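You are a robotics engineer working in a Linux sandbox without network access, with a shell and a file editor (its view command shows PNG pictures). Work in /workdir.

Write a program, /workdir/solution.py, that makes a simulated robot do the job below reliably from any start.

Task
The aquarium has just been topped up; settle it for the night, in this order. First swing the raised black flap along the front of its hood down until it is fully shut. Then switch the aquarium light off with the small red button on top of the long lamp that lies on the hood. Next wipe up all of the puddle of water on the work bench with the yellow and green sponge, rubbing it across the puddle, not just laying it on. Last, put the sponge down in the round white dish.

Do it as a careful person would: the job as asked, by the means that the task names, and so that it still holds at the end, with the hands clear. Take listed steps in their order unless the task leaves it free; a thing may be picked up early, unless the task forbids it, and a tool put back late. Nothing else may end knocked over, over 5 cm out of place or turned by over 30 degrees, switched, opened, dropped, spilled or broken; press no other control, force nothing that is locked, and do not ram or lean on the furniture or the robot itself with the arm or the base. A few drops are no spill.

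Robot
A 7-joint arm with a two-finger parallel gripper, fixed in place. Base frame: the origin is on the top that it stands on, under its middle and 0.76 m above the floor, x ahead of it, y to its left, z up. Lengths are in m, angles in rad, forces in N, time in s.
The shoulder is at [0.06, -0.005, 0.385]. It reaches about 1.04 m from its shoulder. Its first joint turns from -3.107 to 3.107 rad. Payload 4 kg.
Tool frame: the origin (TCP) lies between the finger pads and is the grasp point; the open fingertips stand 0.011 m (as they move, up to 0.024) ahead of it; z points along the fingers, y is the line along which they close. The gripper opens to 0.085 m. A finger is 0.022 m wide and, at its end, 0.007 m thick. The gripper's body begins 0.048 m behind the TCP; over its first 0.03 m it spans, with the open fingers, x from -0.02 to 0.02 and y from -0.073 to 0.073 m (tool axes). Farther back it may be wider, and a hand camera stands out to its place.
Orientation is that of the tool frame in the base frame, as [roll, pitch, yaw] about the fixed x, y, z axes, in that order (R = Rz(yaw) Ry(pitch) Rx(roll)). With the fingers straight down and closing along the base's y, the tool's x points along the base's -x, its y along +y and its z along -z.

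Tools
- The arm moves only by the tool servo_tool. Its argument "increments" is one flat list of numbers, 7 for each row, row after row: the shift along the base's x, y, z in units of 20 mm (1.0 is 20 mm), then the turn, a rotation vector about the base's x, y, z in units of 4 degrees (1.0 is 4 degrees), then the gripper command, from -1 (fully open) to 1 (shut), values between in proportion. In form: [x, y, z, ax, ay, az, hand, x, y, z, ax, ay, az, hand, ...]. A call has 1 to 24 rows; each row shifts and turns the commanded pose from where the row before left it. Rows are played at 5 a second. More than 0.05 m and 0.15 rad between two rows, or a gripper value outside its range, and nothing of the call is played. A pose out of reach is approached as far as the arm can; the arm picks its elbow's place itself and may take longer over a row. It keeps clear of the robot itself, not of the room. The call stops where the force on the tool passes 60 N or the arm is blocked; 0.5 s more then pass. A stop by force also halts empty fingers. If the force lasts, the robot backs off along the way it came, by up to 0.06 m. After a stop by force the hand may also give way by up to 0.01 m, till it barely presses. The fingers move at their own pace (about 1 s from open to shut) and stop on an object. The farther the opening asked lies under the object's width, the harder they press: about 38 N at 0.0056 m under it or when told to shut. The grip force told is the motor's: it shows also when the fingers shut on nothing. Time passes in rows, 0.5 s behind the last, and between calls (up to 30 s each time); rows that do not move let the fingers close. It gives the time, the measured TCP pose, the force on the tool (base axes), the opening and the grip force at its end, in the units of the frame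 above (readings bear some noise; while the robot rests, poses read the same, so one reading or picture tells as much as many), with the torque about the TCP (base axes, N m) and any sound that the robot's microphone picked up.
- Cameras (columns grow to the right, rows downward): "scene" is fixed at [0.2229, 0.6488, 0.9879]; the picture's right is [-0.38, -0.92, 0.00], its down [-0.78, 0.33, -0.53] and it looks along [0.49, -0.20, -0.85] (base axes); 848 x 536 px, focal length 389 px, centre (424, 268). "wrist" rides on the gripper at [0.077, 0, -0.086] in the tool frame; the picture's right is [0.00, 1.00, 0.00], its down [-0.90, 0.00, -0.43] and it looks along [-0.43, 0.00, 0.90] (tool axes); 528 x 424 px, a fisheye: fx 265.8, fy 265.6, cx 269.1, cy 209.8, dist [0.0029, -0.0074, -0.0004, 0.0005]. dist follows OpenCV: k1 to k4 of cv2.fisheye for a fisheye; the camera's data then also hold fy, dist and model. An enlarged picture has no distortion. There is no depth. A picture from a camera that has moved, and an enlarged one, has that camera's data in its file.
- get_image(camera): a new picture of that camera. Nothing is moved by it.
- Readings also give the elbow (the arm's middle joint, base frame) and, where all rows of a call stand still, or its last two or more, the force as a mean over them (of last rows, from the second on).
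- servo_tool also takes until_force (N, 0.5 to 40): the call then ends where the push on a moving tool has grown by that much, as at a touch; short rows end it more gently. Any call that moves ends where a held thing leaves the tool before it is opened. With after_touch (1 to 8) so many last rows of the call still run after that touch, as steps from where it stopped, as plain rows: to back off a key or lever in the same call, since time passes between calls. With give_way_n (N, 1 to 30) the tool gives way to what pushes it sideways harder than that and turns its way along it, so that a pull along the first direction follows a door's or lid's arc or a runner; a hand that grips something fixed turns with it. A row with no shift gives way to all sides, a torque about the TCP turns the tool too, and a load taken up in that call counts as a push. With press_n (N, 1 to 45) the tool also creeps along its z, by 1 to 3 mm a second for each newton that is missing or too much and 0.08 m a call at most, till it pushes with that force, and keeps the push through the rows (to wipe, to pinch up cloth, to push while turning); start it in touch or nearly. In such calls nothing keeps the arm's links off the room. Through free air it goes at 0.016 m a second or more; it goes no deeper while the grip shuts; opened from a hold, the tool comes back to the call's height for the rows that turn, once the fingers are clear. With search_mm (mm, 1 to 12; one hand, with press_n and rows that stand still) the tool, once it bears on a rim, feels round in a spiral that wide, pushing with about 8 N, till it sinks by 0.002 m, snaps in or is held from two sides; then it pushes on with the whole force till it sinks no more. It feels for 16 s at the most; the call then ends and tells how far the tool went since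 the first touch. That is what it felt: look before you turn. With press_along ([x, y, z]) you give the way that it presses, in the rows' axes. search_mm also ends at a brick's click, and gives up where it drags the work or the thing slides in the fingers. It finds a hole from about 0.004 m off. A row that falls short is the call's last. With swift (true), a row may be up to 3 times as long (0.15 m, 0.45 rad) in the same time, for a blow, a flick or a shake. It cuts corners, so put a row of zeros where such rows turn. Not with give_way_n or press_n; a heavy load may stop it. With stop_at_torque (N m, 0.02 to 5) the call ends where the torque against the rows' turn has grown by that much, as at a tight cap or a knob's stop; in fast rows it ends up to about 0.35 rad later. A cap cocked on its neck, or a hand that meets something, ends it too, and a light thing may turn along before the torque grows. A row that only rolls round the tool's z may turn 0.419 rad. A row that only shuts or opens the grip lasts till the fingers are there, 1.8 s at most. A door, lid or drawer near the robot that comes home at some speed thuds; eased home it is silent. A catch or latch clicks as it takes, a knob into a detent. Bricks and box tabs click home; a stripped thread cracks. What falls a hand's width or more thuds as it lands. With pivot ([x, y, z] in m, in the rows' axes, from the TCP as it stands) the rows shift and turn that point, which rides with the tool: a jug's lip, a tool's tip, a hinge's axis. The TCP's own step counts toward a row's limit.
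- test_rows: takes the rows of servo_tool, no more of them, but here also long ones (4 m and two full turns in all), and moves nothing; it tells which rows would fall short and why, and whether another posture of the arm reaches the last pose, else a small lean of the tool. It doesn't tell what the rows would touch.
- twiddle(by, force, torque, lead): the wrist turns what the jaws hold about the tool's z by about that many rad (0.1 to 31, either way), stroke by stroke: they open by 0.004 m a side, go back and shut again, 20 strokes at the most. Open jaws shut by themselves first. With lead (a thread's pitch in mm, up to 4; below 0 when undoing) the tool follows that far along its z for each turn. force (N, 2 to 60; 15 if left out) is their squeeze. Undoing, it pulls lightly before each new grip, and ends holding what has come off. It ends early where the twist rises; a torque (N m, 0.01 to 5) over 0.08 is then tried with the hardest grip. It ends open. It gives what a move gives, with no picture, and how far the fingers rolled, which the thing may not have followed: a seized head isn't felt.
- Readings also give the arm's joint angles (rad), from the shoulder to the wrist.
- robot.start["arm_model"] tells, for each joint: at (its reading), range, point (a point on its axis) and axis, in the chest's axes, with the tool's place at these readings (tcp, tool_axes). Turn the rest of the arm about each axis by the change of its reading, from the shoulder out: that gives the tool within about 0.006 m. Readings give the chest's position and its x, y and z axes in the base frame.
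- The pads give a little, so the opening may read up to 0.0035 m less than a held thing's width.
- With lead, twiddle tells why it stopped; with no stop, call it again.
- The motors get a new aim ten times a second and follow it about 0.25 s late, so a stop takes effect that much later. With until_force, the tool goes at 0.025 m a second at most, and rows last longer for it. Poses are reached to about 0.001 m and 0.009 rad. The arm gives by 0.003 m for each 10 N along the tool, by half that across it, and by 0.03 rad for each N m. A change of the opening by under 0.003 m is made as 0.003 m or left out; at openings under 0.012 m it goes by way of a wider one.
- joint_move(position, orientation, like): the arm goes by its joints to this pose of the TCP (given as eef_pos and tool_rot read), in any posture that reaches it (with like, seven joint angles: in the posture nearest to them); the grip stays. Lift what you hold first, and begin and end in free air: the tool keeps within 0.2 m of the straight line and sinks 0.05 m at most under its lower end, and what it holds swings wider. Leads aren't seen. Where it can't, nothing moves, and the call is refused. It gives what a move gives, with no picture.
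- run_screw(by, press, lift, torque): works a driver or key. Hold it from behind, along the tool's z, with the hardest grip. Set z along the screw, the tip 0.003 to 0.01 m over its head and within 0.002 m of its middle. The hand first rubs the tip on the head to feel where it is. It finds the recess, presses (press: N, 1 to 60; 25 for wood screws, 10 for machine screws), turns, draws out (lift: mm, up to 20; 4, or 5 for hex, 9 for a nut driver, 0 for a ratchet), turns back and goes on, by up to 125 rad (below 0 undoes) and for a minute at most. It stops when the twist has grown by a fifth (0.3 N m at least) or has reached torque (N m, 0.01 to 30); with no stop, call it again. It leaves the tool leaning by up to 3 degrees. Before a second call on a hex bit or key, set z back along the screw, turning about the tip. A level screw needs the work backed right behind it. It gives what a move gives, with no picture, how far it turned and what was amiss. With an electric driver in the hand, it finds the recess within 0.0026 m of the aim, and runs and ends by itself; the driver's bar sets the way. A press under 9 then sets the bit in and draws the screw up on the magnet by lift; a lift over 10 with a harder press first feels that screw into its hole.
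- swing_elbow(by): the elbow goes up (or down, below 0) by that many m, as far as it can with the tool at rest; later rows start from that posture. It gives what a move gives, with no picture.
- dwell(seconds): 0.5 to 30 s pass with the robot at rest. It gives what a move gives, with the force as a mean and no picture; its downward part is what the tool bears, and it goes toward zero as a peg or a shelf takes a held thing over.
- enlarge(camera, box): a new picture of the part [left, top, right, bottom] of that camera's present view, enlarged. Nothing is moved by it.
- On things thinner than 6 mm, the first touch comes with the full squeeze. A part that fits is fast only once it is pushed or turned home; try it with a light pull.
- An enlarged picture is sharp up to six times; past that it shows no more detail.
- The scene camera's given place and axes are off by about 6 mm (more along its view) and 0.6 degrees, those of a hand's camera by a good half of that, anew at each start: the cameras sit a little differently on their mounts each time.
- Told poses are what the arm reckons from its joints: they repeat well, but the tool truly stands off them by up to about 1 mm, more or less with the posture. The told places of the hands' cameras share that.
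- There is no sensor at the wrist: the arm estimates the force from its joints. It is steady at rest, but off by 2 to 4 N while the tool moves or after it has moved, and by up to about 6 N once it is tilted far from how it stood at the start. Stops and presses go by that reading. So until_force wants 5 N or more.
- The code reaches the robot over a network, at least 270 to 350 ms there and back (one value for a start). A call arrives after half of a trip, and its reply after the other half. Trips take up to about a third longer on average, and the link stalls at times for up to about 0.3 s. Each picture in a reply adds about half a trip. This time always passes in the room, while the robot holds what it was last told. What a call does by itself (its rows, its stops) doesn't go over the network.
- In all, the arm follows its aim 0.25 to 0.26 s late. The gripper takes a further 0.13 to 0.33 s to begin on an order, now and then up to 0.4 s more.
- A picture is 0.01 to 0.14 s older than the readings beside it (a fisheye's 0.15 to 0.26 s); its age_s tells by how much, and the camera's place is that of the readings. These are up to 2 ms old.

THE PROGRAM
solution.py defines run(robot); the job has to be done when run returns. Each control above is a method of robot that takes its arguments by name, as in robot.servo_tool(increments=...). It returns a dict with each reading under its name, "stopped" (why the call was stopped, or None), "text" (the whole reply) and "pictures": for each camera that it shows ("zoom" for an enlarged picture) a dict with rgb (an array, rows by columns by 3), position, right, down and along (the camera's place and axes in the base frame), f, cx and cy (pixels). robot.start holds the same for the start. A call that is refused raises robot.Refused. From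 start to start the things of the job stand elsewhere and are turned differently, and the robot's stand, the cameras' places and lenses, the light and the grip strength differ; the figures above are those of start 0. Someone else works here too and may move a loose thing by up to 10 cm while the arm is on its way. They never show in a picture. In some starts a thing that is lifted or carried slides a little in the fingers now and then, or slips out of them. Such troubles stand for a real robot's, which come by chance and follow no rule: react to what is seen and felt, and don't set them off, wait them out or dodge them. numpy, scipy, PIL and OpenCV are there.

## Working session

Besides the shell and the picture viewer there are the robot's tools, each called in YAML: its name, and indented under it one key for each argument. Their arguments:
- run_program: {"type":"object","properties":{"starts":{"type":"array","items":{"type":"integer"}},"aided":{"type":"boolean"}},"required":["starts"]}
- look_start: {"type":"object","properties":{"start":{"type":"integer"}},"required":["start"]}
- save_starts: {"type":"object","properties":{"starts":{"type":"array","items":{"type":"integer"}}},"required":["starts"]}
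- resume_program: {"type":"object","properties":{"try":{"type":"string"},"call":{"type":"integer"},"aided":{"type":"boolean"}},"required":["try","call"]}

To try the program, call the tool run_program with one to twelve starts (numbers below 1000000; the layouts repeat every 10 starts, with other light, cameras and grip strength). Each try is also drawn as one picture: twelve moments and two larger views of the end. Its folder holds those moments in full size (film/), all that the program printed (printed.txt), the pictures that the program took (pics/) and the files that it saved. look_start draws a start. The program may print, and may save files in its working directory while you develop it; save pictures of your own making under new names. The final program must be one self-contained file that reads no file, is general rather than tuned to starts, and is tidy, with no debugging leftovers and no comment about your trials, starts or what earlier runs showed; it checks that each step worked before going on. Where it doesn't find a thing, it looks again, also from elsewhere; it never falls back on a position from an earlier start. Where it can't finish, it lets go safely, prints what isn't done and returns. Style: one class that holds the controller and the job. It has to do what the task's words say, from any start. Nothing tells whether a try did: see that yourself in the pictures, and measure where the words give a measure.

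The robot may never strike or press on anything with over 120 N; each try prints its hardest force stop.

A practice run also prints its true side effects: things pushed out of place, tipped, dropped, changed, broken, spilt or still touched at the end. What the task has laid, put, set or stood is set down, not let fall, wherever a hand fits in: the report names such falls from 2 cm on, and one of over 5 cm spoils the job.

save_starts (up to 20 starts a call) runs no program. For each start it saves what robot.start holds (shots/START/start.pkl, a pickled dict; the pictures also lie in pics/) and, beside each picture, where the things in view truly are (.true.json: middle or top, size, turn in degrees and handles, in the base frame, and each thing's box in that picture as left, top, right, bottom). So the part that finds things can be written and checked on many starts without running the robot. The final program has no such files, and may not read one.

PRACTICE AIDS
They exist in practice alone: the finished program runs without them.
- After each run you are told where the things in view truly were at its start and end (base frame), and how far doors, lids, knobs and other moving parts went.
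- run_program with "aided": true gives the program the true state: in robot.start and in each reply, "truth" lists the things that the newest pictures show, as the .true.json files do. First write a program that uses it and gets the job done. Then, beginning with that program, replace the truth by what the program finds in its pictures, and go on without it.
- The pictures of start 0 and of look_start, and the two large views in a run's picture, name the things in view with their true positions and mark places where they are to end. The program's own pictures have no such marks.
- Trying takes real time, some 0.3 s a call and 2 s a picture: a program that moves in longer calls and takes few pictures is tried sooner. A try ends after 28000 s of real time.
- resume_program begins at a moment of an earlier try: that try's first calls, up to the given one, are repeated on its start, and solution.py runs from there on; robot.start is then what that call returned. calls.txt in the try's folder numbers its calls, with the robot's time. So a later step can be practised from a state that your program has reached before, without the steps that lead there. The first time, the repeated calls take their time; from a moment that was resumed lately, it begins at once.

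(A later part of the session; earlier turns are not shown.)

View /workdir/v/m.png

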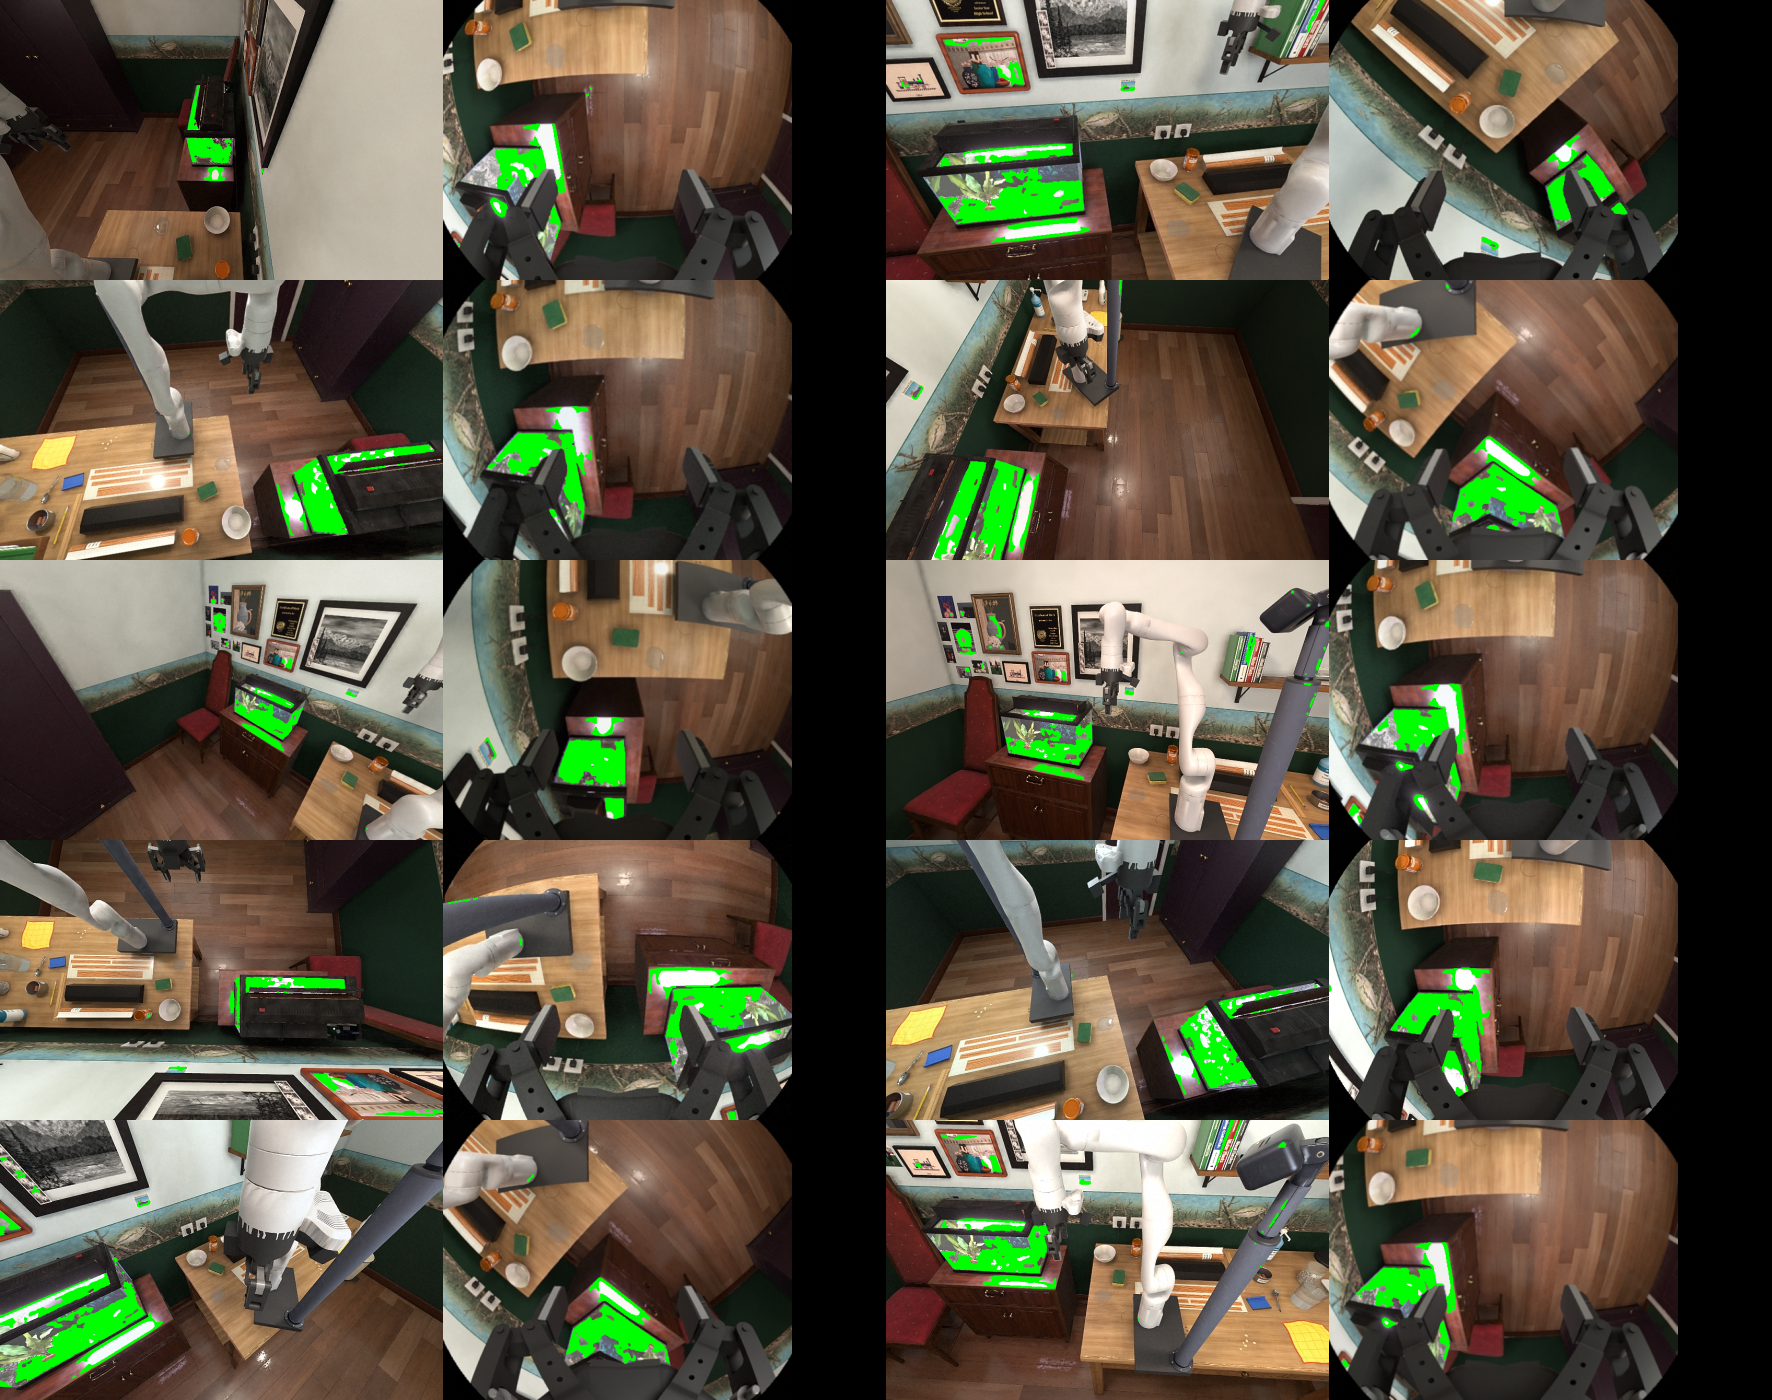

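```bash
cd /workdir; cat > dev/p1.py <<'EOF'
import cv2
import numpy as np
from scipy.spatial.transform import Rotation

UP = np.array([0.0, 0.0, 1.0])


def unit(v):
    return np.asarray(v, float) / np.linalg.norm(v)


def heading(angle):
    return np.array([np.cos(angle), np.sin(angle), 0.0])


def bearing(v):
    return float(np.arctan2(v[1], v[0]))


def wrap(angle):
    return (angle + np.pi) % (2 * np.pi) - np.pi


def hand_axes(facing, pitch):
    """Tool axes with the camera toward `facing` and the fingers pitched that way from straight down."""
    z = facing * np.sin(pitch) - UP * np.cos(pitch)
    x = facing * np.cos(pitch) + UP * np.sin(pitch)
    return np.column_stack([x, np.cross(z, x), z])


def disc(radius):
    return cv2.getStructuringElement(cv2.MORPH_ELLIPSE, (2 * radius + 1, 2 * radius + 1))


class AquariumKeeper:
    OPEN, SHUT = -1.0, 1.0
    TIP_EDGE = np.array([-0.011, 0.0, 0.023])
    HINGE_FRONT, HINGE_DOWN = 0.074, 0.052
    OPENING_FRONT = 0.143

    def __init__(self, robot):
        self.robot = robot
        self.state = robot.start
        self.grip = self.OPEN
        self.shoulder = np.array(robot.start["arm_model"]["point"][1]) + robot.start["chest position"]
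        self.button = self.along = self.front = None

    # ---- motion
    @property
    def tcp(self):
        return np.array(self.state["eef_pos"], float)

    @property
    def axes(self):
        return Rotation.from_euler("xyz", self.state["tool_rot"]).as_matrix()

    def rows(self, path, step, turn=0.13):
        rows, (p0, r0) = [], (self.tcp, self.axes)
        for p1, r1 in path:
            shift, spin = p1 - p0, Rotation.from_matrix(r1 @ r0.T).as_rotvec()
            n = max(1, int(np.ceil(max(np.linalg.norm(shift) / step, np.linalg.norm(spin) / turn))))
            rows += [[*(shift / n / 0.02), *(np.degrees(spin) / n / 4), self.grip]] * n
            p0, r0 = p1, r1
        return rows

    def play(self, rows, **options):
        for i in range(0, len(rows), 24):
            self.state = self.robot.servo_tool(increments=np.ravel(rows[i:i + 24]).tolist(), **options)
            self.log('servo', len(rows), options)
            if self.state["stopped"] or "out of reach" in self.state["text"]:
                return False
        return True

    def log(self, *a):
        t = self.state
        extra = [l for l in t['text'].split('\n') if l.startswith(('heard', 'out of')) or 'short' in l]
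        print(*a, 't', t['clock'], 'p', t['eef_pos'], 'F', t['ft_force'], 'gap', t['finger_gap'], t['grip_force'], 'q', np.round(t['joint angles'], 2), (t['stopped'] or '')[:60], extra)

    def follow(self, path, step=0.04, **options):
        return self.play(self.rows(path, step), **options)

    def move(self, position, axes=None, step=0.04, **options):
        return self.follow([(position, self.axes if axes is None else axes)], step, **options)

    def around(self, azimuth, radius, height):
        return self.shoulder * [1, 1, 0] + heading(azimuth) * radius + UP * height

    def unfold(self, azimuth, radius, height, pitch):
        position, axes = self.around(azimuth, radius, height), hand_axes(heading(azimuth), pitch)
        self.state = self.robot.joint_move(position=position.tolist(), orientation=Rotation.from_matrix(axes).as_euler("xyz").tolist(),
                                           like=[azimuth, 0.0, 0.0, 1.7, 0.0, 1.44 - pitch, 0.0])
        self.log('joint')

    # ---- cameras
    def picture(self, camera="wrist"):
        r = self.robot.get_image(camera=camera)
        if 'heard' in r['text']: print('PIC', r['text'])
        return r["pictures"][camera]

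    @staticmethod
    def lens(pic):
        axes = np.array([pic["right"], pic["down"], pic["along"]], float)
        return axes, np.array([pic["f"], pic.get("fy", pic["f"])]), np.array([pic["cx"], pic["cy"]])

    @staticmethod
    def bend(pic, angle):
        return angle * np.polyval([*pic["dist"][::-1], 1.0], angle * angle)

    def pixel(self, pic, points):
        axes, focal, centre = self.lens(pic)
        q = (np.asarray(points, float) - pic["position"]) @ axes.T
        if pic.get("model") == "fisheye":
            off = np.maximum(np.hypot(q[..., 0], q[..., 1]), 1e-9)
            scale = self.bend(pic, np.minimum(np.arctan2(off, q[..., 2]), 1.6)) / off
        else:
            scale = 1 / np.maximum(q[..., 2], 1e-3)
        return q[..., :2] * scale[..., None] * focal + centre

    def ray(self, pic, pixels):
        axes, focal, centre = self.lens(pic)
        m = (np.asarray(pixels, float) - centre) / focal
        off = np.maximum(np.linalg.norm(m, axis=-1, keepdims=True), 1e-9)
        if pic.get("model") == "fisheye":
            angle = off
            for _ in range(5):
                angle = angle + off - self.bend(pic, angle)
        else:
            angle = np.arctan(off)
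        return np.concatenate([m / off * np.sin(angle), np.cos(angle)], -1) @ axes

    def sample(self, pic, image, points):
        uv = self.pixel(pic, points).astype(np.float32)
        return cv2.remap(image, uv[..., 0], uv[..., 1], cv2.INTER_LINEAR)

    @staticmethod
    def meet(origins, rays):
        across = [np.eye(3) - np.outer(d, d) for d in rays]
        point = np.linalg.lstsq(sum(across), sum(m @ o for m, o in zip(across, origins)), rcond=None)[0]
        return point, max(np.linalg.norm(m @ (point - o)) for m, o in zip(across, origins))

    # ---- aquarium
    @staticmethod
    def lit_gravel(pic):
        image = pic["rgb"].astype(np.float32)
        r, g, b = cv2.split(cv2.GaussianBlur(image, (0, 0), 2))
        grey = image.mean(2)
        grain = np.abs(cv2.GaussianBlur(grey, (0, 0), 0.8) - cv2.GaussianBlur(grey, (0, 0), 2.5))
        mask = (g > 100) & (r > g) & (b > 0.95 * g) & (r + b > 2.06 * g) & (cv2.GaussianBlur(grain, (0, 0), 3) > 4)
        return mask.astype(np.float32)

    def find_tank(self, pics):
        steps = np.arange(-1.1, 1.1, 0.02)
        x, y = np.meshgrid(steps, steps)
        votes = np.zeros(x.shape)
        for pic in pics:
            density = cv2.GaussianBlur(self.lit_gravel(pic), (0, 0), 12)
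            for z in (0.1, 0.2):
                votes += self.sample(pic, density, np.dstack([x, y, np.full(x.shape, z)])) / 2
        votes[np.abs(np.hypot(x, y) - 0.8) > 0.3] = 0
        best = np.unravel_index(votes.argmax(), votes.shape)
        print('tank votes', votes[best])
        return np.array([x[best], y[best], 0.0]) if votes[best] > 0.3 else None

    def red_spots(self, pic):
        image = cv2.GaussianBlur(pic["rgb"].astype(np.float32), (0, 0), 0.7)
        r, g, b = cv2.split(image)
        redness = r - np.maximum(g, b)
        count, labels, stats, _ = cv2.connectedComponentsWithStats(((redness > 0.3 * r) & (redness > 25)).astype(np.uint8))
        spots = []
        for i in range(1, count):
            area = stats[i, cv2.CC_STAT_AREA]
            if not 10 <= area <= 2500:
                continue
            blob = (labels == i).astype(np.uint8)
            halo = cv2.dilate(blob, disc(2)) > 0
            ring = (cv2.dilate(blob, disc(3 + int(0.6 * area ** 0.5))) > 0) & ~halo
            level = np.percentile(redness[blob > 0], 75)
            if np.percentile(redness[ring], 90) > 0.3 * level or np.percentile(r[ring], 90) > 0.8 * np.median(r[blob > 0]):
                continue
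            v, u = np.nonzero(halo & (redness > 0.5 * level))
            spots.append((self.ray(pic, [u.mean(), v.mean()]), np.sqrt(len(u)) / pic["f"]))
        return spots

    def find_button(self, first, second):
        found, others = [], self.red_spots(second)
        for ray1, span1 in self.red_spots(first):
            for ray2, span2 in others:
                point, miss = self.meet([first["position"], second["position"]], [ray1, ray2])
                sizes = np.array([span1 * ((point - first["position"]) @ ray1), span2 * ((point - second["position"]) @ ray2)])
                print('  cand', point.round(4), round(miss, 4), sizes.round(4))
                if miss < 0.005 and np.all(np.abs(sizes - 0.016) < 0.006) and np.linalg.norm(point - self.shoulder) < 1.0:
                    found.append((miss + np.abs(sizes - 0.016).mean(), point))
        return min(found, key=lambda f: f[0])[1] if found else None

    def hood_grid(self, button, along, front, stations, offsets):
        return (button - UP * self.HINGE_DOWN + np.asarray(stations)[:, None, None] * along
                + np.asarray(offsets)[None, :, None] * front)

    def find_hood(self, pic, button):
        light = cv2.GaussianBlur(pic["rgb"].min(2).astype(np.float32), (0, 0), 0.7)
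        stations = np.arange(-0.03, 0.3, 0.01)

        def contrast(along, front):
            strips = self.sample(pic, light, self.hood_grid(button, along, front, stations, [0.0, 0.02, 0.11, 0.12, 0.13]))
            return np.percentile(strips[:, 2:].mean(1), 25) - np.percentile(strips[:, :2], 75)

        outward = bearing(button - self.shoulder)
        options = [(heading(outward + turn), heading(outward + turn + side * np.pi / 2))
                   for turn in np.radians(np.arange(-90, 91, 1.5)) for side in (1, -1)]
        along, front = max(options, key=lambda o: contrast(*o))
        print('  contrast', contrast(along, front))
        if contrast(along, front) < 50:
            return None
        offsets = np.arange(0.11, 0.18, 0.0005)
        for _ in range(2):
            strip = cv2.GaussianBlur(self.sample(pic, light, self.hood_grid(button, along, front, stations, offsets)), (0, 0), 1.5)
            dark = strip < 0.5 * np.percentile(strip[:, :40], 75, axis=1, keepdims=True)
            rim = cv2.erode(dark.astype(np.uint8), np.ones((1, 9), np.uint8), anchor=(0, 0))
            edge = offsets[rim.argmax(1)]
            slope = np.median([(edge[j] - edge[i]) / (stations[j] - stations[i]) for j in range(len(edge)) for i in range(j - 7)])
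            gap = np.median(edge - slope * stations)
            straight = np.mean(np.abs(edge - gap - slope * stations) < 0.003)
            along, front = unit(along + slope * front), unit(front - slope * along)
        print('  edge', round(gap, 4), round(straight, 2))
        return (along, front) if straight > 0.6 and abs(gap - self.OPENING_FRONT) < 0.012 else None

    def hood_point(self, along, front, up):
        return self.button + self.along * along + self.front * front + UP * up

    def cmp(self, tag):
        T = {t['name']: t for t in self.truth}
        B = np.array(T['strip light button']['centre']); a = unit(T['feeding flap']['axis']); n = np.cross(UP, a)
        e = self.button - B
        print('ERR', tag, (np.array([e @ a, e @ n, e[2]]) * 1000).round(1), round(np.degrees(self.along @ n), 2))

    def job(self):
        spot = self.find_tank(self.robot.start["pictures"].values())
        azimuth = bearing(spot - self.shoulder)
        pitch = np.radians(58)
        self.unfold(azimuth - 0.1, 0.48, 0.6, pitch)
        first = self.picture()
        self.move(self.around(azimuth + 0.1, 0.5, 0.6))
        second = self.picture()
        self.button = self.find_button(first, second)
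        self.along, self.front = self.find_hood(second, self.button)
        self.truth = self.robot.get_image(camera='wrist')['truth']
        self.cmp('far')
        axes = hand_axes(self.along, np.radians(40))
        self.move(self.hood_point(-0.11, 0.12, 0.12), axes)
        first = self.picture()
        self.move(self.hood_point(-0.06, 0.02, 0.09), axes)
        second = self.picture()
        self.button = self.find_button(first, second)
        self.along, self.front = self.find_hood(first, self.button)
        self.cmp('near')
        axes = hand_axes(self.along, np.radians(35))
        edge = axes @ self.TIP_EDGE
        self.grip = self.SHUT
        self.move(self.hood_point(0, 0.047, 0.045) - edge, axes)
        self.move(self.hood_point(0, 0.047, 0.010) - edge, axes, until_force=8)
        arc = [(self.hood_point(0, self.HINGE_FRONT + 0.06 * np.cos(f) - 0.009 * np.sin(f), 0.06 * np.sin(f) - self.HINGE_DOWN + 0.002) - edge, axes) for f in np.radians(np.arange(90, 14, -15))]
        self.follow(arc, step=0.005, until_force=15)
        self.move(self.tcp - UP * 0.03, axes, step=0.003, until_force=8)
        print('flap height', (self.tcp + edge - self.button)[2])
        self.move(self.tcp + UP * 0.08)
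        look = self.hood_point(-0.2, 0.1, 0.12), hand_axes(self.along, np.radians(42))
        self.grip = self.OPEN
        self.move(*look); self.picture()
        self.grip = self.SHUT
        self.move(self.hood_point(0, 0, 0.04) - edge, axes)
        self.move(self.hood_point(0, 0, 0.015) - edge, axes)
        self.move(self.hood_point(0, 0, -0.015) - edge, axes, step=0.003, until_force=10)
        print('button height', (self.tcp + edge - self.button)[2])
        self.move(self.tcp + UP * 0.04)
        self.grip = self.OPEN
        self.move(*look); self.picture()
        self.move(self.around(azimuth, 0.4, 0.45), hand_axes(heading(azimuth), 0.1)); self.picture()
        P = self.hood_point(-0.44, 0.26, 0); az = bearing(P - self.shoulder)
        self.move(self.around(az - 0.2, 0.31, 0.22), hand_axes(heading(az - 0.2), 0.0)); self.picture()
        S = np.array([t for t in self.robot.get_image(camera='wrist')['truth'] if t['name'] == 'sponge'][0]['centre']); az = bearing(S - self.shoulder)
        self.move(S + UP * 0.1, hand_axes(heading(az), -0.26)); self.picture()


def run(robot):
    AquariumKeeper(robot).job()
EOF
cp dev/p1.py solution.py
```

```text
(no output)
```

run_program:
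  starts: [2,3,5,17]
  aided: true

```text
start 2: the program crashed; ended at 0 s after 1 calls; force stops 0; side effects: sponge was laid on the spill, not wiped over it; picture: runs/010_start2/film.png
truly, at the start (base frame, m): feeding flap middle [0.877, -0.362, 0.373], turned to 85.0 degrees (shut 0.0, open 100.0); strip light button middle [0.711, -0.44, 0.385], slid to -0.0 (shut 0.0, open 0.003); sponge middle [0.159, -0.21, 0.016]; plastic dish middle [0.251, -0.452, 0.025], turned -99.0 degrees
truly, at the end (base frame, m): feeding flap middle [0.877, -0.362, 0.373], turned to 85.0 degrees (shut 0.0, open 100.0); strip light button middle [0.711, -0.44, 0.385], slid to -0.0 (shut 0.0, open 0.003); sponge middle [0.159, -0.21, 0.016]; plastic dish middle [0.251, -0.452, 0.025], turned -99.0 degrees
truly, parts that move: feeding flap turns from 0 (shut) to 100 (open) degrees: 85 at the start, 85 to 85 on the way, 85 at the end; strip light button slides from 0 (shut) to 3 (open) mm: -0 at the start, -0 to -0 on the way, -0 at the end
tank votes 1.6630966663360596
Traceback (most recent call last):
  File "solution.py", line 285, in run
    AquariumKeeper(robot).job()
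    ~~~~~~~~~~~~~~~~~~~~~~~~~^^
  File "solution.py", line 240, in job
    self.unfold(azimuth - 0.1, 0.48, 0.6, pitch)
    ~~~~~~~~~~~^^^^^^^^^^^^^^^^^^^^^^^^^^^^^^^^^
  File "solution.py", line 90, in unfold
    self.state = self.robot.joint_move(position=position.tolist(), orientation=Rotation.from_matrix(axes).as_euler("xyz").tolist(),
                 ~~~~~~~~~~~~~~~~~~~~~^^^^^^^^^^^^^^^^^^^^^^^^^^^^^^^^^^^^^^^^^^^^^^^^^^^^^^^^^^^^^^^^^^^^^^^^^^^^^^^^^^^^^^^^^^^^^
Refused: it found no way there; nothing moved

start 3: the program ran to its end; ended at 51 s after 29 calls; force stops 0; side effects: sponge was laid on the spill, not wiped over it; picture: runs/010_start3/film.png
truly, at the start (base frame, m): feeding flap middle [0.362, 0.827, 0.373], turned to 85.0 degrees (shut 0.0, open 100.0); strip light button middle [0.44, 0.661, 0.385], slid to -0.0 (shut 0.0, open 0.003); sponge middle [0.312, 0.132, 0.016]; plastic dish middle [0.47, 0.19, 0.025], turned -90.0 degrees; red goldfish middle [0.331, 0.665, 0.302], turned 94.0 degrees
truly, at the end (base frame, m): feeding flap middle [0.326, 0.827, 0.332], turned to -0.0 degrees (shut 0.0, open 100.0); strip light button middle [0.44, 0.661, 0.385], slid to -0.0 (shut 0.0, open 0.003); sponge middle [0.312, 0.132, 0.016]; plastic dish middle [0.47, 0.19, 0.025], turned -90.0 degrees; lid middle [0.5, 0.04, 0.104], turned -90.0 degrees; fish flakes middle [0.5, 0.04, 0.055], turned -90.0 degrees; short woodgrain strip middle [0.168, -0.093, 0.004], turned -90.0 degrees; strip light plug middle [0.638, 0.15, 0.14], turned -90.0 degrees; filter plug middle [0.638, 0.04, 0.14], turned -90.0 degrees; bare light housing middle [0.374, -0.23, 0.025], turned -90.0 degrees; wide woodgrain strip middle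 [0.248, -0.23, 0.004], turned -90.0 degrees; long woodgrain strip middle [0.202, -0.23, 0.004], turned -90.0 degrees; waxed backing board middle [0.2, -0.23, 0.002], turned -90.0 degrees; narrow woodgrain strip middle [0.137, -0.23, 0.004], turned -90.0 degrees; roll of teak film middle [0.494, -0.26, 0.034], turned -89.0 degrees
truly, parts that move: feeding flap turns from 0 (shut) to 100 (open) degrees: 85 at the start, -0 to 85 on the way, -0 at the end; strip light button slides from 0 (shut) to 3 (open) mm: -0 at the start, -0 to 2 on the way, -0 at the end; filter button slides from 0 (shut) to 3 (open) mm: -0 at the start, -0 to -0 on the way, -0 at the end
146 1.0
ERR far [  4.5  -2.  -11.6] -0.35
servo 5 {} t 11.9 p [0.3211, 0.5568, 0.4929] F [-2.4, 2.1, -0.6] gap 0.0853 0.1 q [ 0.69  0.35 -0.36  1.42 -0.33  0.82  0.74]  []
servo 3 {} t 14.7 p [0.4203, 0.6051, 0.4641] F [-1.1, 2.1, -0.4] gap 0.0853 0.0 q [ 0.68  0.6  -0.32  1.1  -0.29  0.92  0.77]  []
  cand [0.438  0.6611 0.3799] 0.0007 [0.0151 0.0157]
  contrast 147.75029
  edge 0.1378 1.0
ERR near [ 0.1  2.  -5.1] -0.58
servo 2 {} t 17.9 p [0.392, 0.6577, 0.4497] F [-2.6, 1.6, -0.8] gap 0.0 16.6 q [ 0.87  0.71 -0.23  0.89 -0.17  1.04  0.6 ]  []
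servo 1 {'until_force': 8} t 20.2 p [0.3907, 0.6568, 0.4155] F [-1.9, 2.7, 0.7] gap 0.0 16.6 q [ 0.85  0.71 -0.26  1.   -0.19  0.92  0.63]  []
servo 24 {'until_force': 15} t 25.8 p [0.3091, 0.6577, 0.3696] F [-1.3, 2.1, 1.3] gap 0.0 17.1 q [ 0.95  0.64 -0.26  1.28 -0.16  0.7   0.55]  ['heard: thud']
servo 10 {'until_force': 8} t 28.1 p [0.3085, 0.6585, 0.3594] F [-1.5, 2.3, 1.9] gap 0.0 10.8 q [ 0.95  0.65 -0.26  1.3  -0.16  0.66  0.56] stopped in row 7: the force on the tool changed by as much a []
flap height -0.045611103423318755
servo 3 {} t 29.6 p [0.3094, 0.6577, 0.4392] F [-2.3, 1.4, -0.8] gap 0.0 17.2 q [ 0.96  0.59 -0.25  1.13 -0.14  0.88  0.5 ]  []
servo 6 {} t 31.6 p [0.3349, 0.4618, 0.4999] F [-2.3, 4.0, 0.2] gap 0.0853 0.0 q [ 0.4   0.18 -0.43  1.63 -0.54  0.85  1.01]  []
servo 6 {} t 34.4 p [0.4387, 0.6581, 0.4451] F [-1.7, 2.4, -0.5] gap 0.0 15.2 q [ 0.82  0.8  -0.24  0.73 -0.19  1.13  0.66]  []
servo 1 {} t 35.6 p [0.4375, 0.656, 0.4203] F [-1.8, 3.7, 0.8] gap 0.0 16.5 q [ 0.81  0.78 -0.25  0.84 -0.19  1.03  0.67]  []
servo 11 {'until_force': 10} t 38.0 p [0.4375, 0.6562, 0.4112] F [-2.8, 2.6, 4.0] gap 0.0 11.0 q [ 0.81  0.79 -0.25  0.86 -0.19  1.    0.68] stopped in row 8: the force on the tool changed by as much a ['heard: click']
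button height 0.006188896576681258
servo 1 {} t 39.0 p [0.4379, 0.6566, 0.4483] F [-1.6, 2.8, -0.4] gap 0.0 15.8 q [ 0.82  0.79 -0.24  0.72 -0.18  1.13  0.64]  []
servo 6 {} t 41.1 p [0.3351, 0.4616, 0.5017] F [-2.0, 3.2, 0.4] gap 0.0853 0.0 q [ 0.36  0.18 -0.46  1.63 -0.55  0.85  1.03]  []
servo 6 {} t 43.6 p [0.1934, 0.3775, 0.4504] F [0.1, 1.8, -0.3] gap 0.0853 0.1 q [ 1.01  0.15 -0.25  1.56  0.03  1.33 -0.02]  []
servo 7 {} t 46.4 p [0.2516, 0.246, 0.2195] F [-0.7, 0.7, 0.5] gap 0.0853 0.0 q [ 0.81  0.32 -0.12  2.2   0.06  0.63 -0.03]  []
servo 5 {} t 50.0 p [0.3121, 0.1327, 0.1167] F [-1.0, 0.9, 0.3] gap 0.0853 0.1 q [ 0.51  0.68  0.04  2.14 -0.04  0.59  0.06]  []

start 5: the program ran to its end; ended at 53 s after 29 calls; force stops 0; side effects: sponge was laid on the spill, not wiped over it; picture: runs/010_start5/film.png
truly, at the start (base frame, m): feeding flap middle [0.876, 0.365, 0.373], turned to 85.0 degrees (shut 0.0, open 100.0); strip light button middle [0.814, 0.192, 0.385], slid to -0.0 (shut 0.0, open 0.003); sponge middle [0.357, -0.112, 0.016]; plastic dish middle [0.502, -0.163, 0.025], turned -135.0 degrees; postcard middle [0.742, -0.176, 0.414], turned -135.0 degrees
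truly, at the end (base frame, m): feeding flap middle [0.85, 0.39, 0.332], turned to -0.0 degrees (shut 0.0, open 100.0); strip light button middle [0.814, 0.192, 0.385], slid to -0.0 (shut 0.0, open 0.003); sponge middle [0.357, -0.112, 0.016]; plastic dish middle [0.502, -0.163, 0.025], turned -135.0 degrees; lid middle [0.417, -0.29, 0.104], turned -135.0 degrees; fish flakes middle [0.417, -0.29, 0.055], turned -135.0 degrees; short woodgrain strip middle [0.088, -0.149, 0.004], turned -135.0 degrees; strip light plug middle [0.593, -0.31, 0.14], turned -135.0 degrees; filter plug middle [0.515, -0.387, 0.14], turned -135.0 degrees; bare light housing middle [0.137, -0.392, 0.025], turned -135.0 degrees; wide woodgrain strip middle [0.048, -0.303, 0.004], turned -135.0 degrees; long woodgrain strip middle [0.016, -0.27, 0.004], turned -135.0 degrees; waxed backing board middle [0.014, -0.269, 0.002], turned -135.0 degrees; narrow woodgrain strip middle [-0.03, -0.224, 0.004], turned -135.0 degrees; roll of teak film middle [0.201, -0.498, 0.034], turned -134.0 degrees
truly, parts that move: feeding flap turns from 0 (shut) to 100 (open) degrees: 85 at the start, -0 to 85 on the way, -0 at the end; strip light button slides from 0 (shut) to 3 (open) mm: -0 at the start, -0 to 1.3 on the way, -0 at the end; filter button slides from 0 (shut) to 3 (open) mm: -0 at the start, -0 to -0 on the way, -0 at the end
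 edge 0.1418 0.94
ERR far [ 7.7 -3.5 -6.7] 0.16
servo 6 {} t 14.4 p [0.6592, 0.2027, 0.4986] F [-0.9, -0.9, 0.9] gap 0.0853 0.1 q [-0.13  0.4  -0.4   1.32 -0.28  0.87  0.71]  []
servo 3 {} t 16.3 p [0.765, 0.1668, 0.468] F [1.1, 0.0, 1.9] gap 0.0853 0.0 q [-0.12  0.67 -0.37  0.97 -0.24  0.98  0.76]  []
  cand [0.8151 0.1939 0.3797] 0.0001 [0.0152 0.0156]
  contrast 165.52425
  edge 0.1376 1.0
ERR near [ 2.1  0.6 -5.3] 0.08
servo 2 {} t 18.8 p [0.7796, 0.2236, 0.4496] F [0.2, 0.8, 2.5] gap 0.0056 1.1 q [ 0.07  0.77 -0.27  0.78 -0.13  1.09  0.6 ]  []
servo 1 {'until_force': 8} t 21.1 p [0.7785, 0.2236, 0.415] F [-0.5, 2.0, 1.0] gap 0.0 22.5 q [ 0.05  0.77 -0.29  0.88 -0.15  0.99  0.62]  []
servo 24 {'until_force': 15} t 26.7 p [0.7207, 0.2824, 0.3697] F [-0.5, -0.6, 1.8] gap 0.0 22.7 q [ 0.13  0.69 -0.29  1.2  -0.14  0.74  0.57]  ['heard: thud']
servo 10 {'until_force': 8} t 29.1 p [0.7205, 0.2822, 0.3597] F [-0.3, -0.4, 2.2] gap 0.0 21.8 q [ 0.13  0.69 -0.29  1.23 -0.14  0.7   0.56] stopped in row 8: the force on the tool changed by as much a []
flap height -0.045176849675320596
servo 3 {} t 30.6 p [0.72, 0.2819, 0.4391] F [0.3, 0.6, 0.1] gap 0.0 22.3 q [ 0.15  0.64 -0.27  1.05 -0.13  0.92  0.51]  []
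servo 6 {} t 32.8 p [0.6027, 0.1228, 0.4999] F [-0.2, 0.8, 0.9] gap 0.0853 0.1 q [-0.43  0.25 -0.47  1.56 -0.51  0.87  1.02]  []
servo 6 {} t 36.2 p [0.8127, 0.1915, 0.4462] F [-2.1, 1.9, 1.1] gap 0.0 24.7 q [ 0.03  0.88 -0.27  0.57 -0.16  1.21  0.65]  []
servo 1 {} t 37.3 p [0.8118, 0.1903, 0.4208] F [1.0, 0.4, 2.3] gap 0.0 25.1 q [ 0.01  0.86 -0.28  0.68 -0.16  1.11  0.68]  []
servo 11 {'until_force': 10} t 39.8 p [0.8114, 0.1909, 0.4119] F [-0.6, -0.3, 4.9] gap 0.0 20.6 q [ 0.01  0.86 -0.28  0.73 -0.16  1.07  0.68] stopped in row 8: the force on the tool changed by as much a ['heard: click']
button height 0.0070231503246793725
servo 1 {} t 40.9 p [0.8118, 0.1911, 0.4475] F [1.1, 0.6, -0.9] gap 0.0 24.7 q [ 0.04  0.88 -0.26  0.56 -0.15  1.22  0.64]  []
servo 6 {} t 43.7 p [0.6031, 0.1228, 0.5015] F [0.4, -0.1, 2.3] gap 0.0853 0.1 q [-0.44  0.25 -0.49  1.55 -0.5   0.88  1.01]  []
servo 7 {} t 46.6 p [0.4536, 0.1013, 0.4508] F [0.1, 1.0, 0.6] gap 0.0853 0.1 q [-0.06  0.17 -0.37  1.55  0.07  1.33 -0.07]  []
servo 7 {} t 49.4 p [0.3742, 0.0162, 0.2178] F [0.1, -0.7, 1.1] gap 0.0853 0.0 q [-0.15  0.34 -0.24  2.2   0.12  0.62 -0.13]  []
servo 5 {} t 52.3 p [0.3572, -0.1123, 0.1159] F [-0.8, 0.7, 2.0] gap 0.0853 0.1 q [-0.43  0.71 -0.09  2.03  0.09  0.67 -0.09]  []

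start 17: the program ran to its end; ended at 53 s after 29 calls; force stops 0; side effects: sponge was laid on the spill, not wiped over it; picture: runs/010_start17/film.png
truly, at the start (base frame, m): feeding flap middle [0.876, 0.364, 0.373], turned to 85.0 degrees (shut 0.0, open 100.0); strip light button middle [0.814, 0.192, 0.385], slid to -0.0 (shut 0.0, open 0.003); sponge middle [0.358, -0.113, 0.016]; plastic dish middle [0.502, -0.163, 0.025], turned -135.0 degrees; postcard middle [0.742, -0.176, 0.414], turned -135.0 degrees
truly, at the end (base frame, m): feeding flap middle [0.85, 0.39, 0.332], turned to -0.0 degrees (shut 0.0, open 100.0); strip light button middle [0.814, 0.192, 0.385], slid to -0.0 (shut 0.0, open 0.003); sponge middle [0.358, -0.113, 0.016]; plastic dish middle [0.502, -0.163, 0.025], turned -135.0 degrees; lid middle [0.417, -0.29, 0.104], turned -135.0 degrees; fish flakes middle [0.417, -0.29, 0.055], turned -135.0 degrees; short woodgrain strip middle [0.088, -0.149, 0.004], turned -135.0 degrees; strip light plug middle [0.593, -0.31, 0.14], turned -135.0 degrees; filter plug middle [0.515, -0.388, 0.14], turned -135.0 degrees; bare light housing middle [0.137, -0.392, 0.025], turned -135.0 degrees; wide woodgrain strip middle [0.048, -0.303, 0.004], turned -135.0 degrees; long woodgrain strip middle [0.016, -0.27, 0.004], turned -135.0 degrees; waxed backing board middle [0.014, -0.269, 0.002], turned -135.0 degrees; narrow woodgrain strip middle [-0.03, -0.224, 0.004], turned -135.0 degrees; roll of teak film middle [0.201, -0.498, 0.034], turned -134.0 degrees
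truly, parts that move: feeding flap turns from 0 (shut) to 100 (open) degrees: 85 at the start, -0 to 85 on the way, -0 at the end; strip light button slides from 0 (shut) to 3 (open) mm: -0 at the start, -0 to 1.9 on the way, -0 at the end; filter button slides from 0 (shut) to 3 (open) mm: -0 at the start, -0 to -0 on the way, -0 at the end
223
  edge 0.1445 1.0
ERR far [ 6.1  1.2 -2.6] 0.29
servo 6 {} t 13.4 p [0.6546, 0.2039, 0.5024] F [2.0, -1.3, 2.5] gap 0.0853 0.1 q [-0.1   0.39 -0.36  1.33 -0.32  0.88  0.74]  []
servo 3 {} t 15.4 p [0.7612, 0.1682, 0.4723] F [3.5, 0.6, 3.9] gap 0.0853 0.1 q [-0.1   0.65 -0.32  0.98 -0.27  0.99  0.77]  []
  cand [0.8145 0.1937 0.3879] 0.0005 [0.0159 0.0155]
  contrast 143.24857
  edge 0.1389 1.0
ERR near [1.5 0.8 2.9] 0.02
servo 2 {} t 17.8 p [0.7777, 0.2246, 0.458] F [1.6, -0.8, 0.5] gap 0.0012 1.4 q [ 0.08  0.76 -0.23  0.75 -0.17  1.12  0.61]  []
servo 1 {'until_force': 8} t 20.0 p [0.7787, 0.2235, 0.4229] F [3.7, 0.6, 1.8] gap 0.0 32.4 q [ 0.06  0.76 -0.25  0.87 -0.18  1.    0.65]  []
servo 24 {'until_force': 15} t 25.7 p [0.7192, 0.2817, 0.3786] F [3.0, -3.1, 2.5] gap 0.0 33.3 q [ 0.15  0.66 -0.25  1.2  -0.17  0.74  0.57]  ['heard: thud']
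servo 10 {'until_force': 8} t 28.6 p [0.7195, 0.282, 0.3574] F [0.8, -0.6, 3.0] gap 0.0 31.7 q [ 0.15  0.68 -0.25  1.24 -0.17  0.69  0.58] stopped in row 10: the force on the tool changed by as much  []
flap height -0.05560208784956777
servo 3 {} t 30.0 p [0.7197, 0.2815, 0.4366] F [4.0, 0.2, 0.1] gap 0.0 32.6 q [ 0.17  0.63 -0.23  1.06 -0.15  0.91  0.53]  []
servo 6 {} t 32.2 p [0.6017, 0.1235, 0.5086] F [3.5, 0.4, 1.8] gap 0.0853 0.1 q [-0.38  0.24 -0.41  1.53 -0.52  0.91  1.02]  []
servo 6 {} t 34.8 p [0.8123, 0.1907, 0.4524] F [3.6, -1.1, 1.4] gap 0.0 33.0 q [ 0.04  0.88 -0.23  0.54 -0.19  1.24  0.66]  []
servo 1 {} t 36.0 p [0.8112, 0.1903, 0.4285] F [3.6, 0.6, -1.3] gap 0.0 32.5 q [ 0.03  0.85 -0.24  0.68 -0.19  1.12  0.68]  []
servo 11 {'until_force': 10} t 39.4 p [0.8111, 0.1905, 0.4092] F [3.7, 1.7, 4.8] gap 0.0 32.5 q [ 0.02  0.86 -0.24  0.73 -0.19  1.08  0.7 ] stopped in row 11: the force on the tool changed by as much  ['heard: click']
button height -0.003802087849567759
servo 1 {} t 40.4 p [0.8105, 0.1903, 0.4459] F [4.6, -2.3, -0.3] gap 0.0 32.9 q [ 0.04  0.87 -0.23  0.58 -0.18  1.21  0.66]  []
servo 6 {} t 43.3 p [0.6034, 0.1233, 0.5091] F [2.8, -1.3, 1.4] gap 0.0848 0.0 q [-0.4   0.25 -0.44  1.52 -0.52  0.92  1.02]  []
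servo 7 {} t 46.0 p [0.4399, 0.1106, 0.4516] F [2.9, -2.2, 2.0] gap 0.0848 0.0 q [-0.02  0.14 -0.36  1.57  0.07  1.33 -0.08]  []
servo 7 {} t 48.9 p [0.365, 0.0144, 0.2193] F [1.6, -0.5, -0.3] gap 0.0848 0.1 q [-0.14  0.32 -0.22  2.22  0.11  0.61 -0.12]  []
servo 5 {} t 51.9 p [0.3587, -0.1136, 0.1155] F [2.2, -0.7, 1.6] gap 0.0848 0.1 q [-0.41  0.72 -0.06  2.02  0.06  0.67 -0.05]  []
```

```bash
cd /workdir; python3 - <<'EOF'
s=open('dev/p1.py').read()
a=s.index("        self.move(self.hood_point(0, 0.047, 0.045) - edge, axes)"); b=s.index("        self.move(self.tcp - UP * 0.03, axes, step=0.003, until_force=8)")
new='''        self.move(self.hood_point(0, 0.028, 0.04) - edge, axes)
        self.move(self.hood_point(0, 0.028, 0.012) - edge, axes)
        self.move(self.hood_point(0, 0.028, -0.02) - edge, axes, step=0.003, until_force=7)
        print('lamp', (self.tcp + edge)[2]); self.button[2] = (self.tcp + edge)[2] + 0.003
        def straddle(angle, reach):
            angle = np.radians(angle); tau = np.radians(30)
            u = self.front * np.cos(angle) + UP * np.sin(angle)
            z = self.along * np.sin(tau) - u * np.cos(tau); x = self.along * np.cos(tau) + u * np.sin(tau)
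            R = np.column_stack([x, np.cross(z, x), z])
            return self.hood_point(-0.01, self.HINGE_FRONT, -self.HINGE_DOWN) + u * reach - R @ self.TIP_EDGE, R
        def now():
            print('   flap', [t['now'] for t in self.robot.get_image(camera='wrist')['truth'] if t['name'] == 'feeding flap'])
        self.move(self.tcp + UP * 0.05)
        self.grip = 0.42
        self.move(*straddle(85, 0.095)); now()
        self.move(*straddle(85, 0.053), step=0.005, until_force=8); now()
        self.follow([straddle(f, 0.053) for f in range(80, 44, -5)], step=0.006, until_force=15); now()
        self.follow([straddle(f, 0.053 + (45 - f) * 0.0005) for f in range(40, 24, -5)], step=0.004, until_force=15); now()
        self.robot.get_image(camera='scene')
        p, R = straddle(25, 0.063)
        self.move(p - UP * 0.02, R, step=0.002, until_force=7); now()
        self.robot.get_image(camera='scene')
        print('drop', (self.tcp - p)[2])
        for k in range(4):
            self.move(self.tcp + self.front * 0.008, R, step=0.002); now()
        self.move(self.tcp + self.front * 0.02 + UP * 0.0, R)
        self.move(self.tcp + UP * 0.07, R)
        self.grip = self.SHUT
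        self.move(self.hood_point(0, 0.13, 0.0) - edge, axes)
        self.move(self.hood_point(0, 0.13, -0.035) - edge, axes)
'''
s=s[:a]+new+s[b:]
s=s.replace("pitch = np.radians(58)","pitch = np.radians(47)").replace("0.48, 0.6, pitch","0.56, 0.58, pitch").replace("azimuth + 0.1, 0.5, 0.6","azimuth + 0.1, 0.56, 0.58")
open('dev/p1b.py','w').write(s)
EOF
cp dev/p1b.py solution.py
```

```text
(no output)
```

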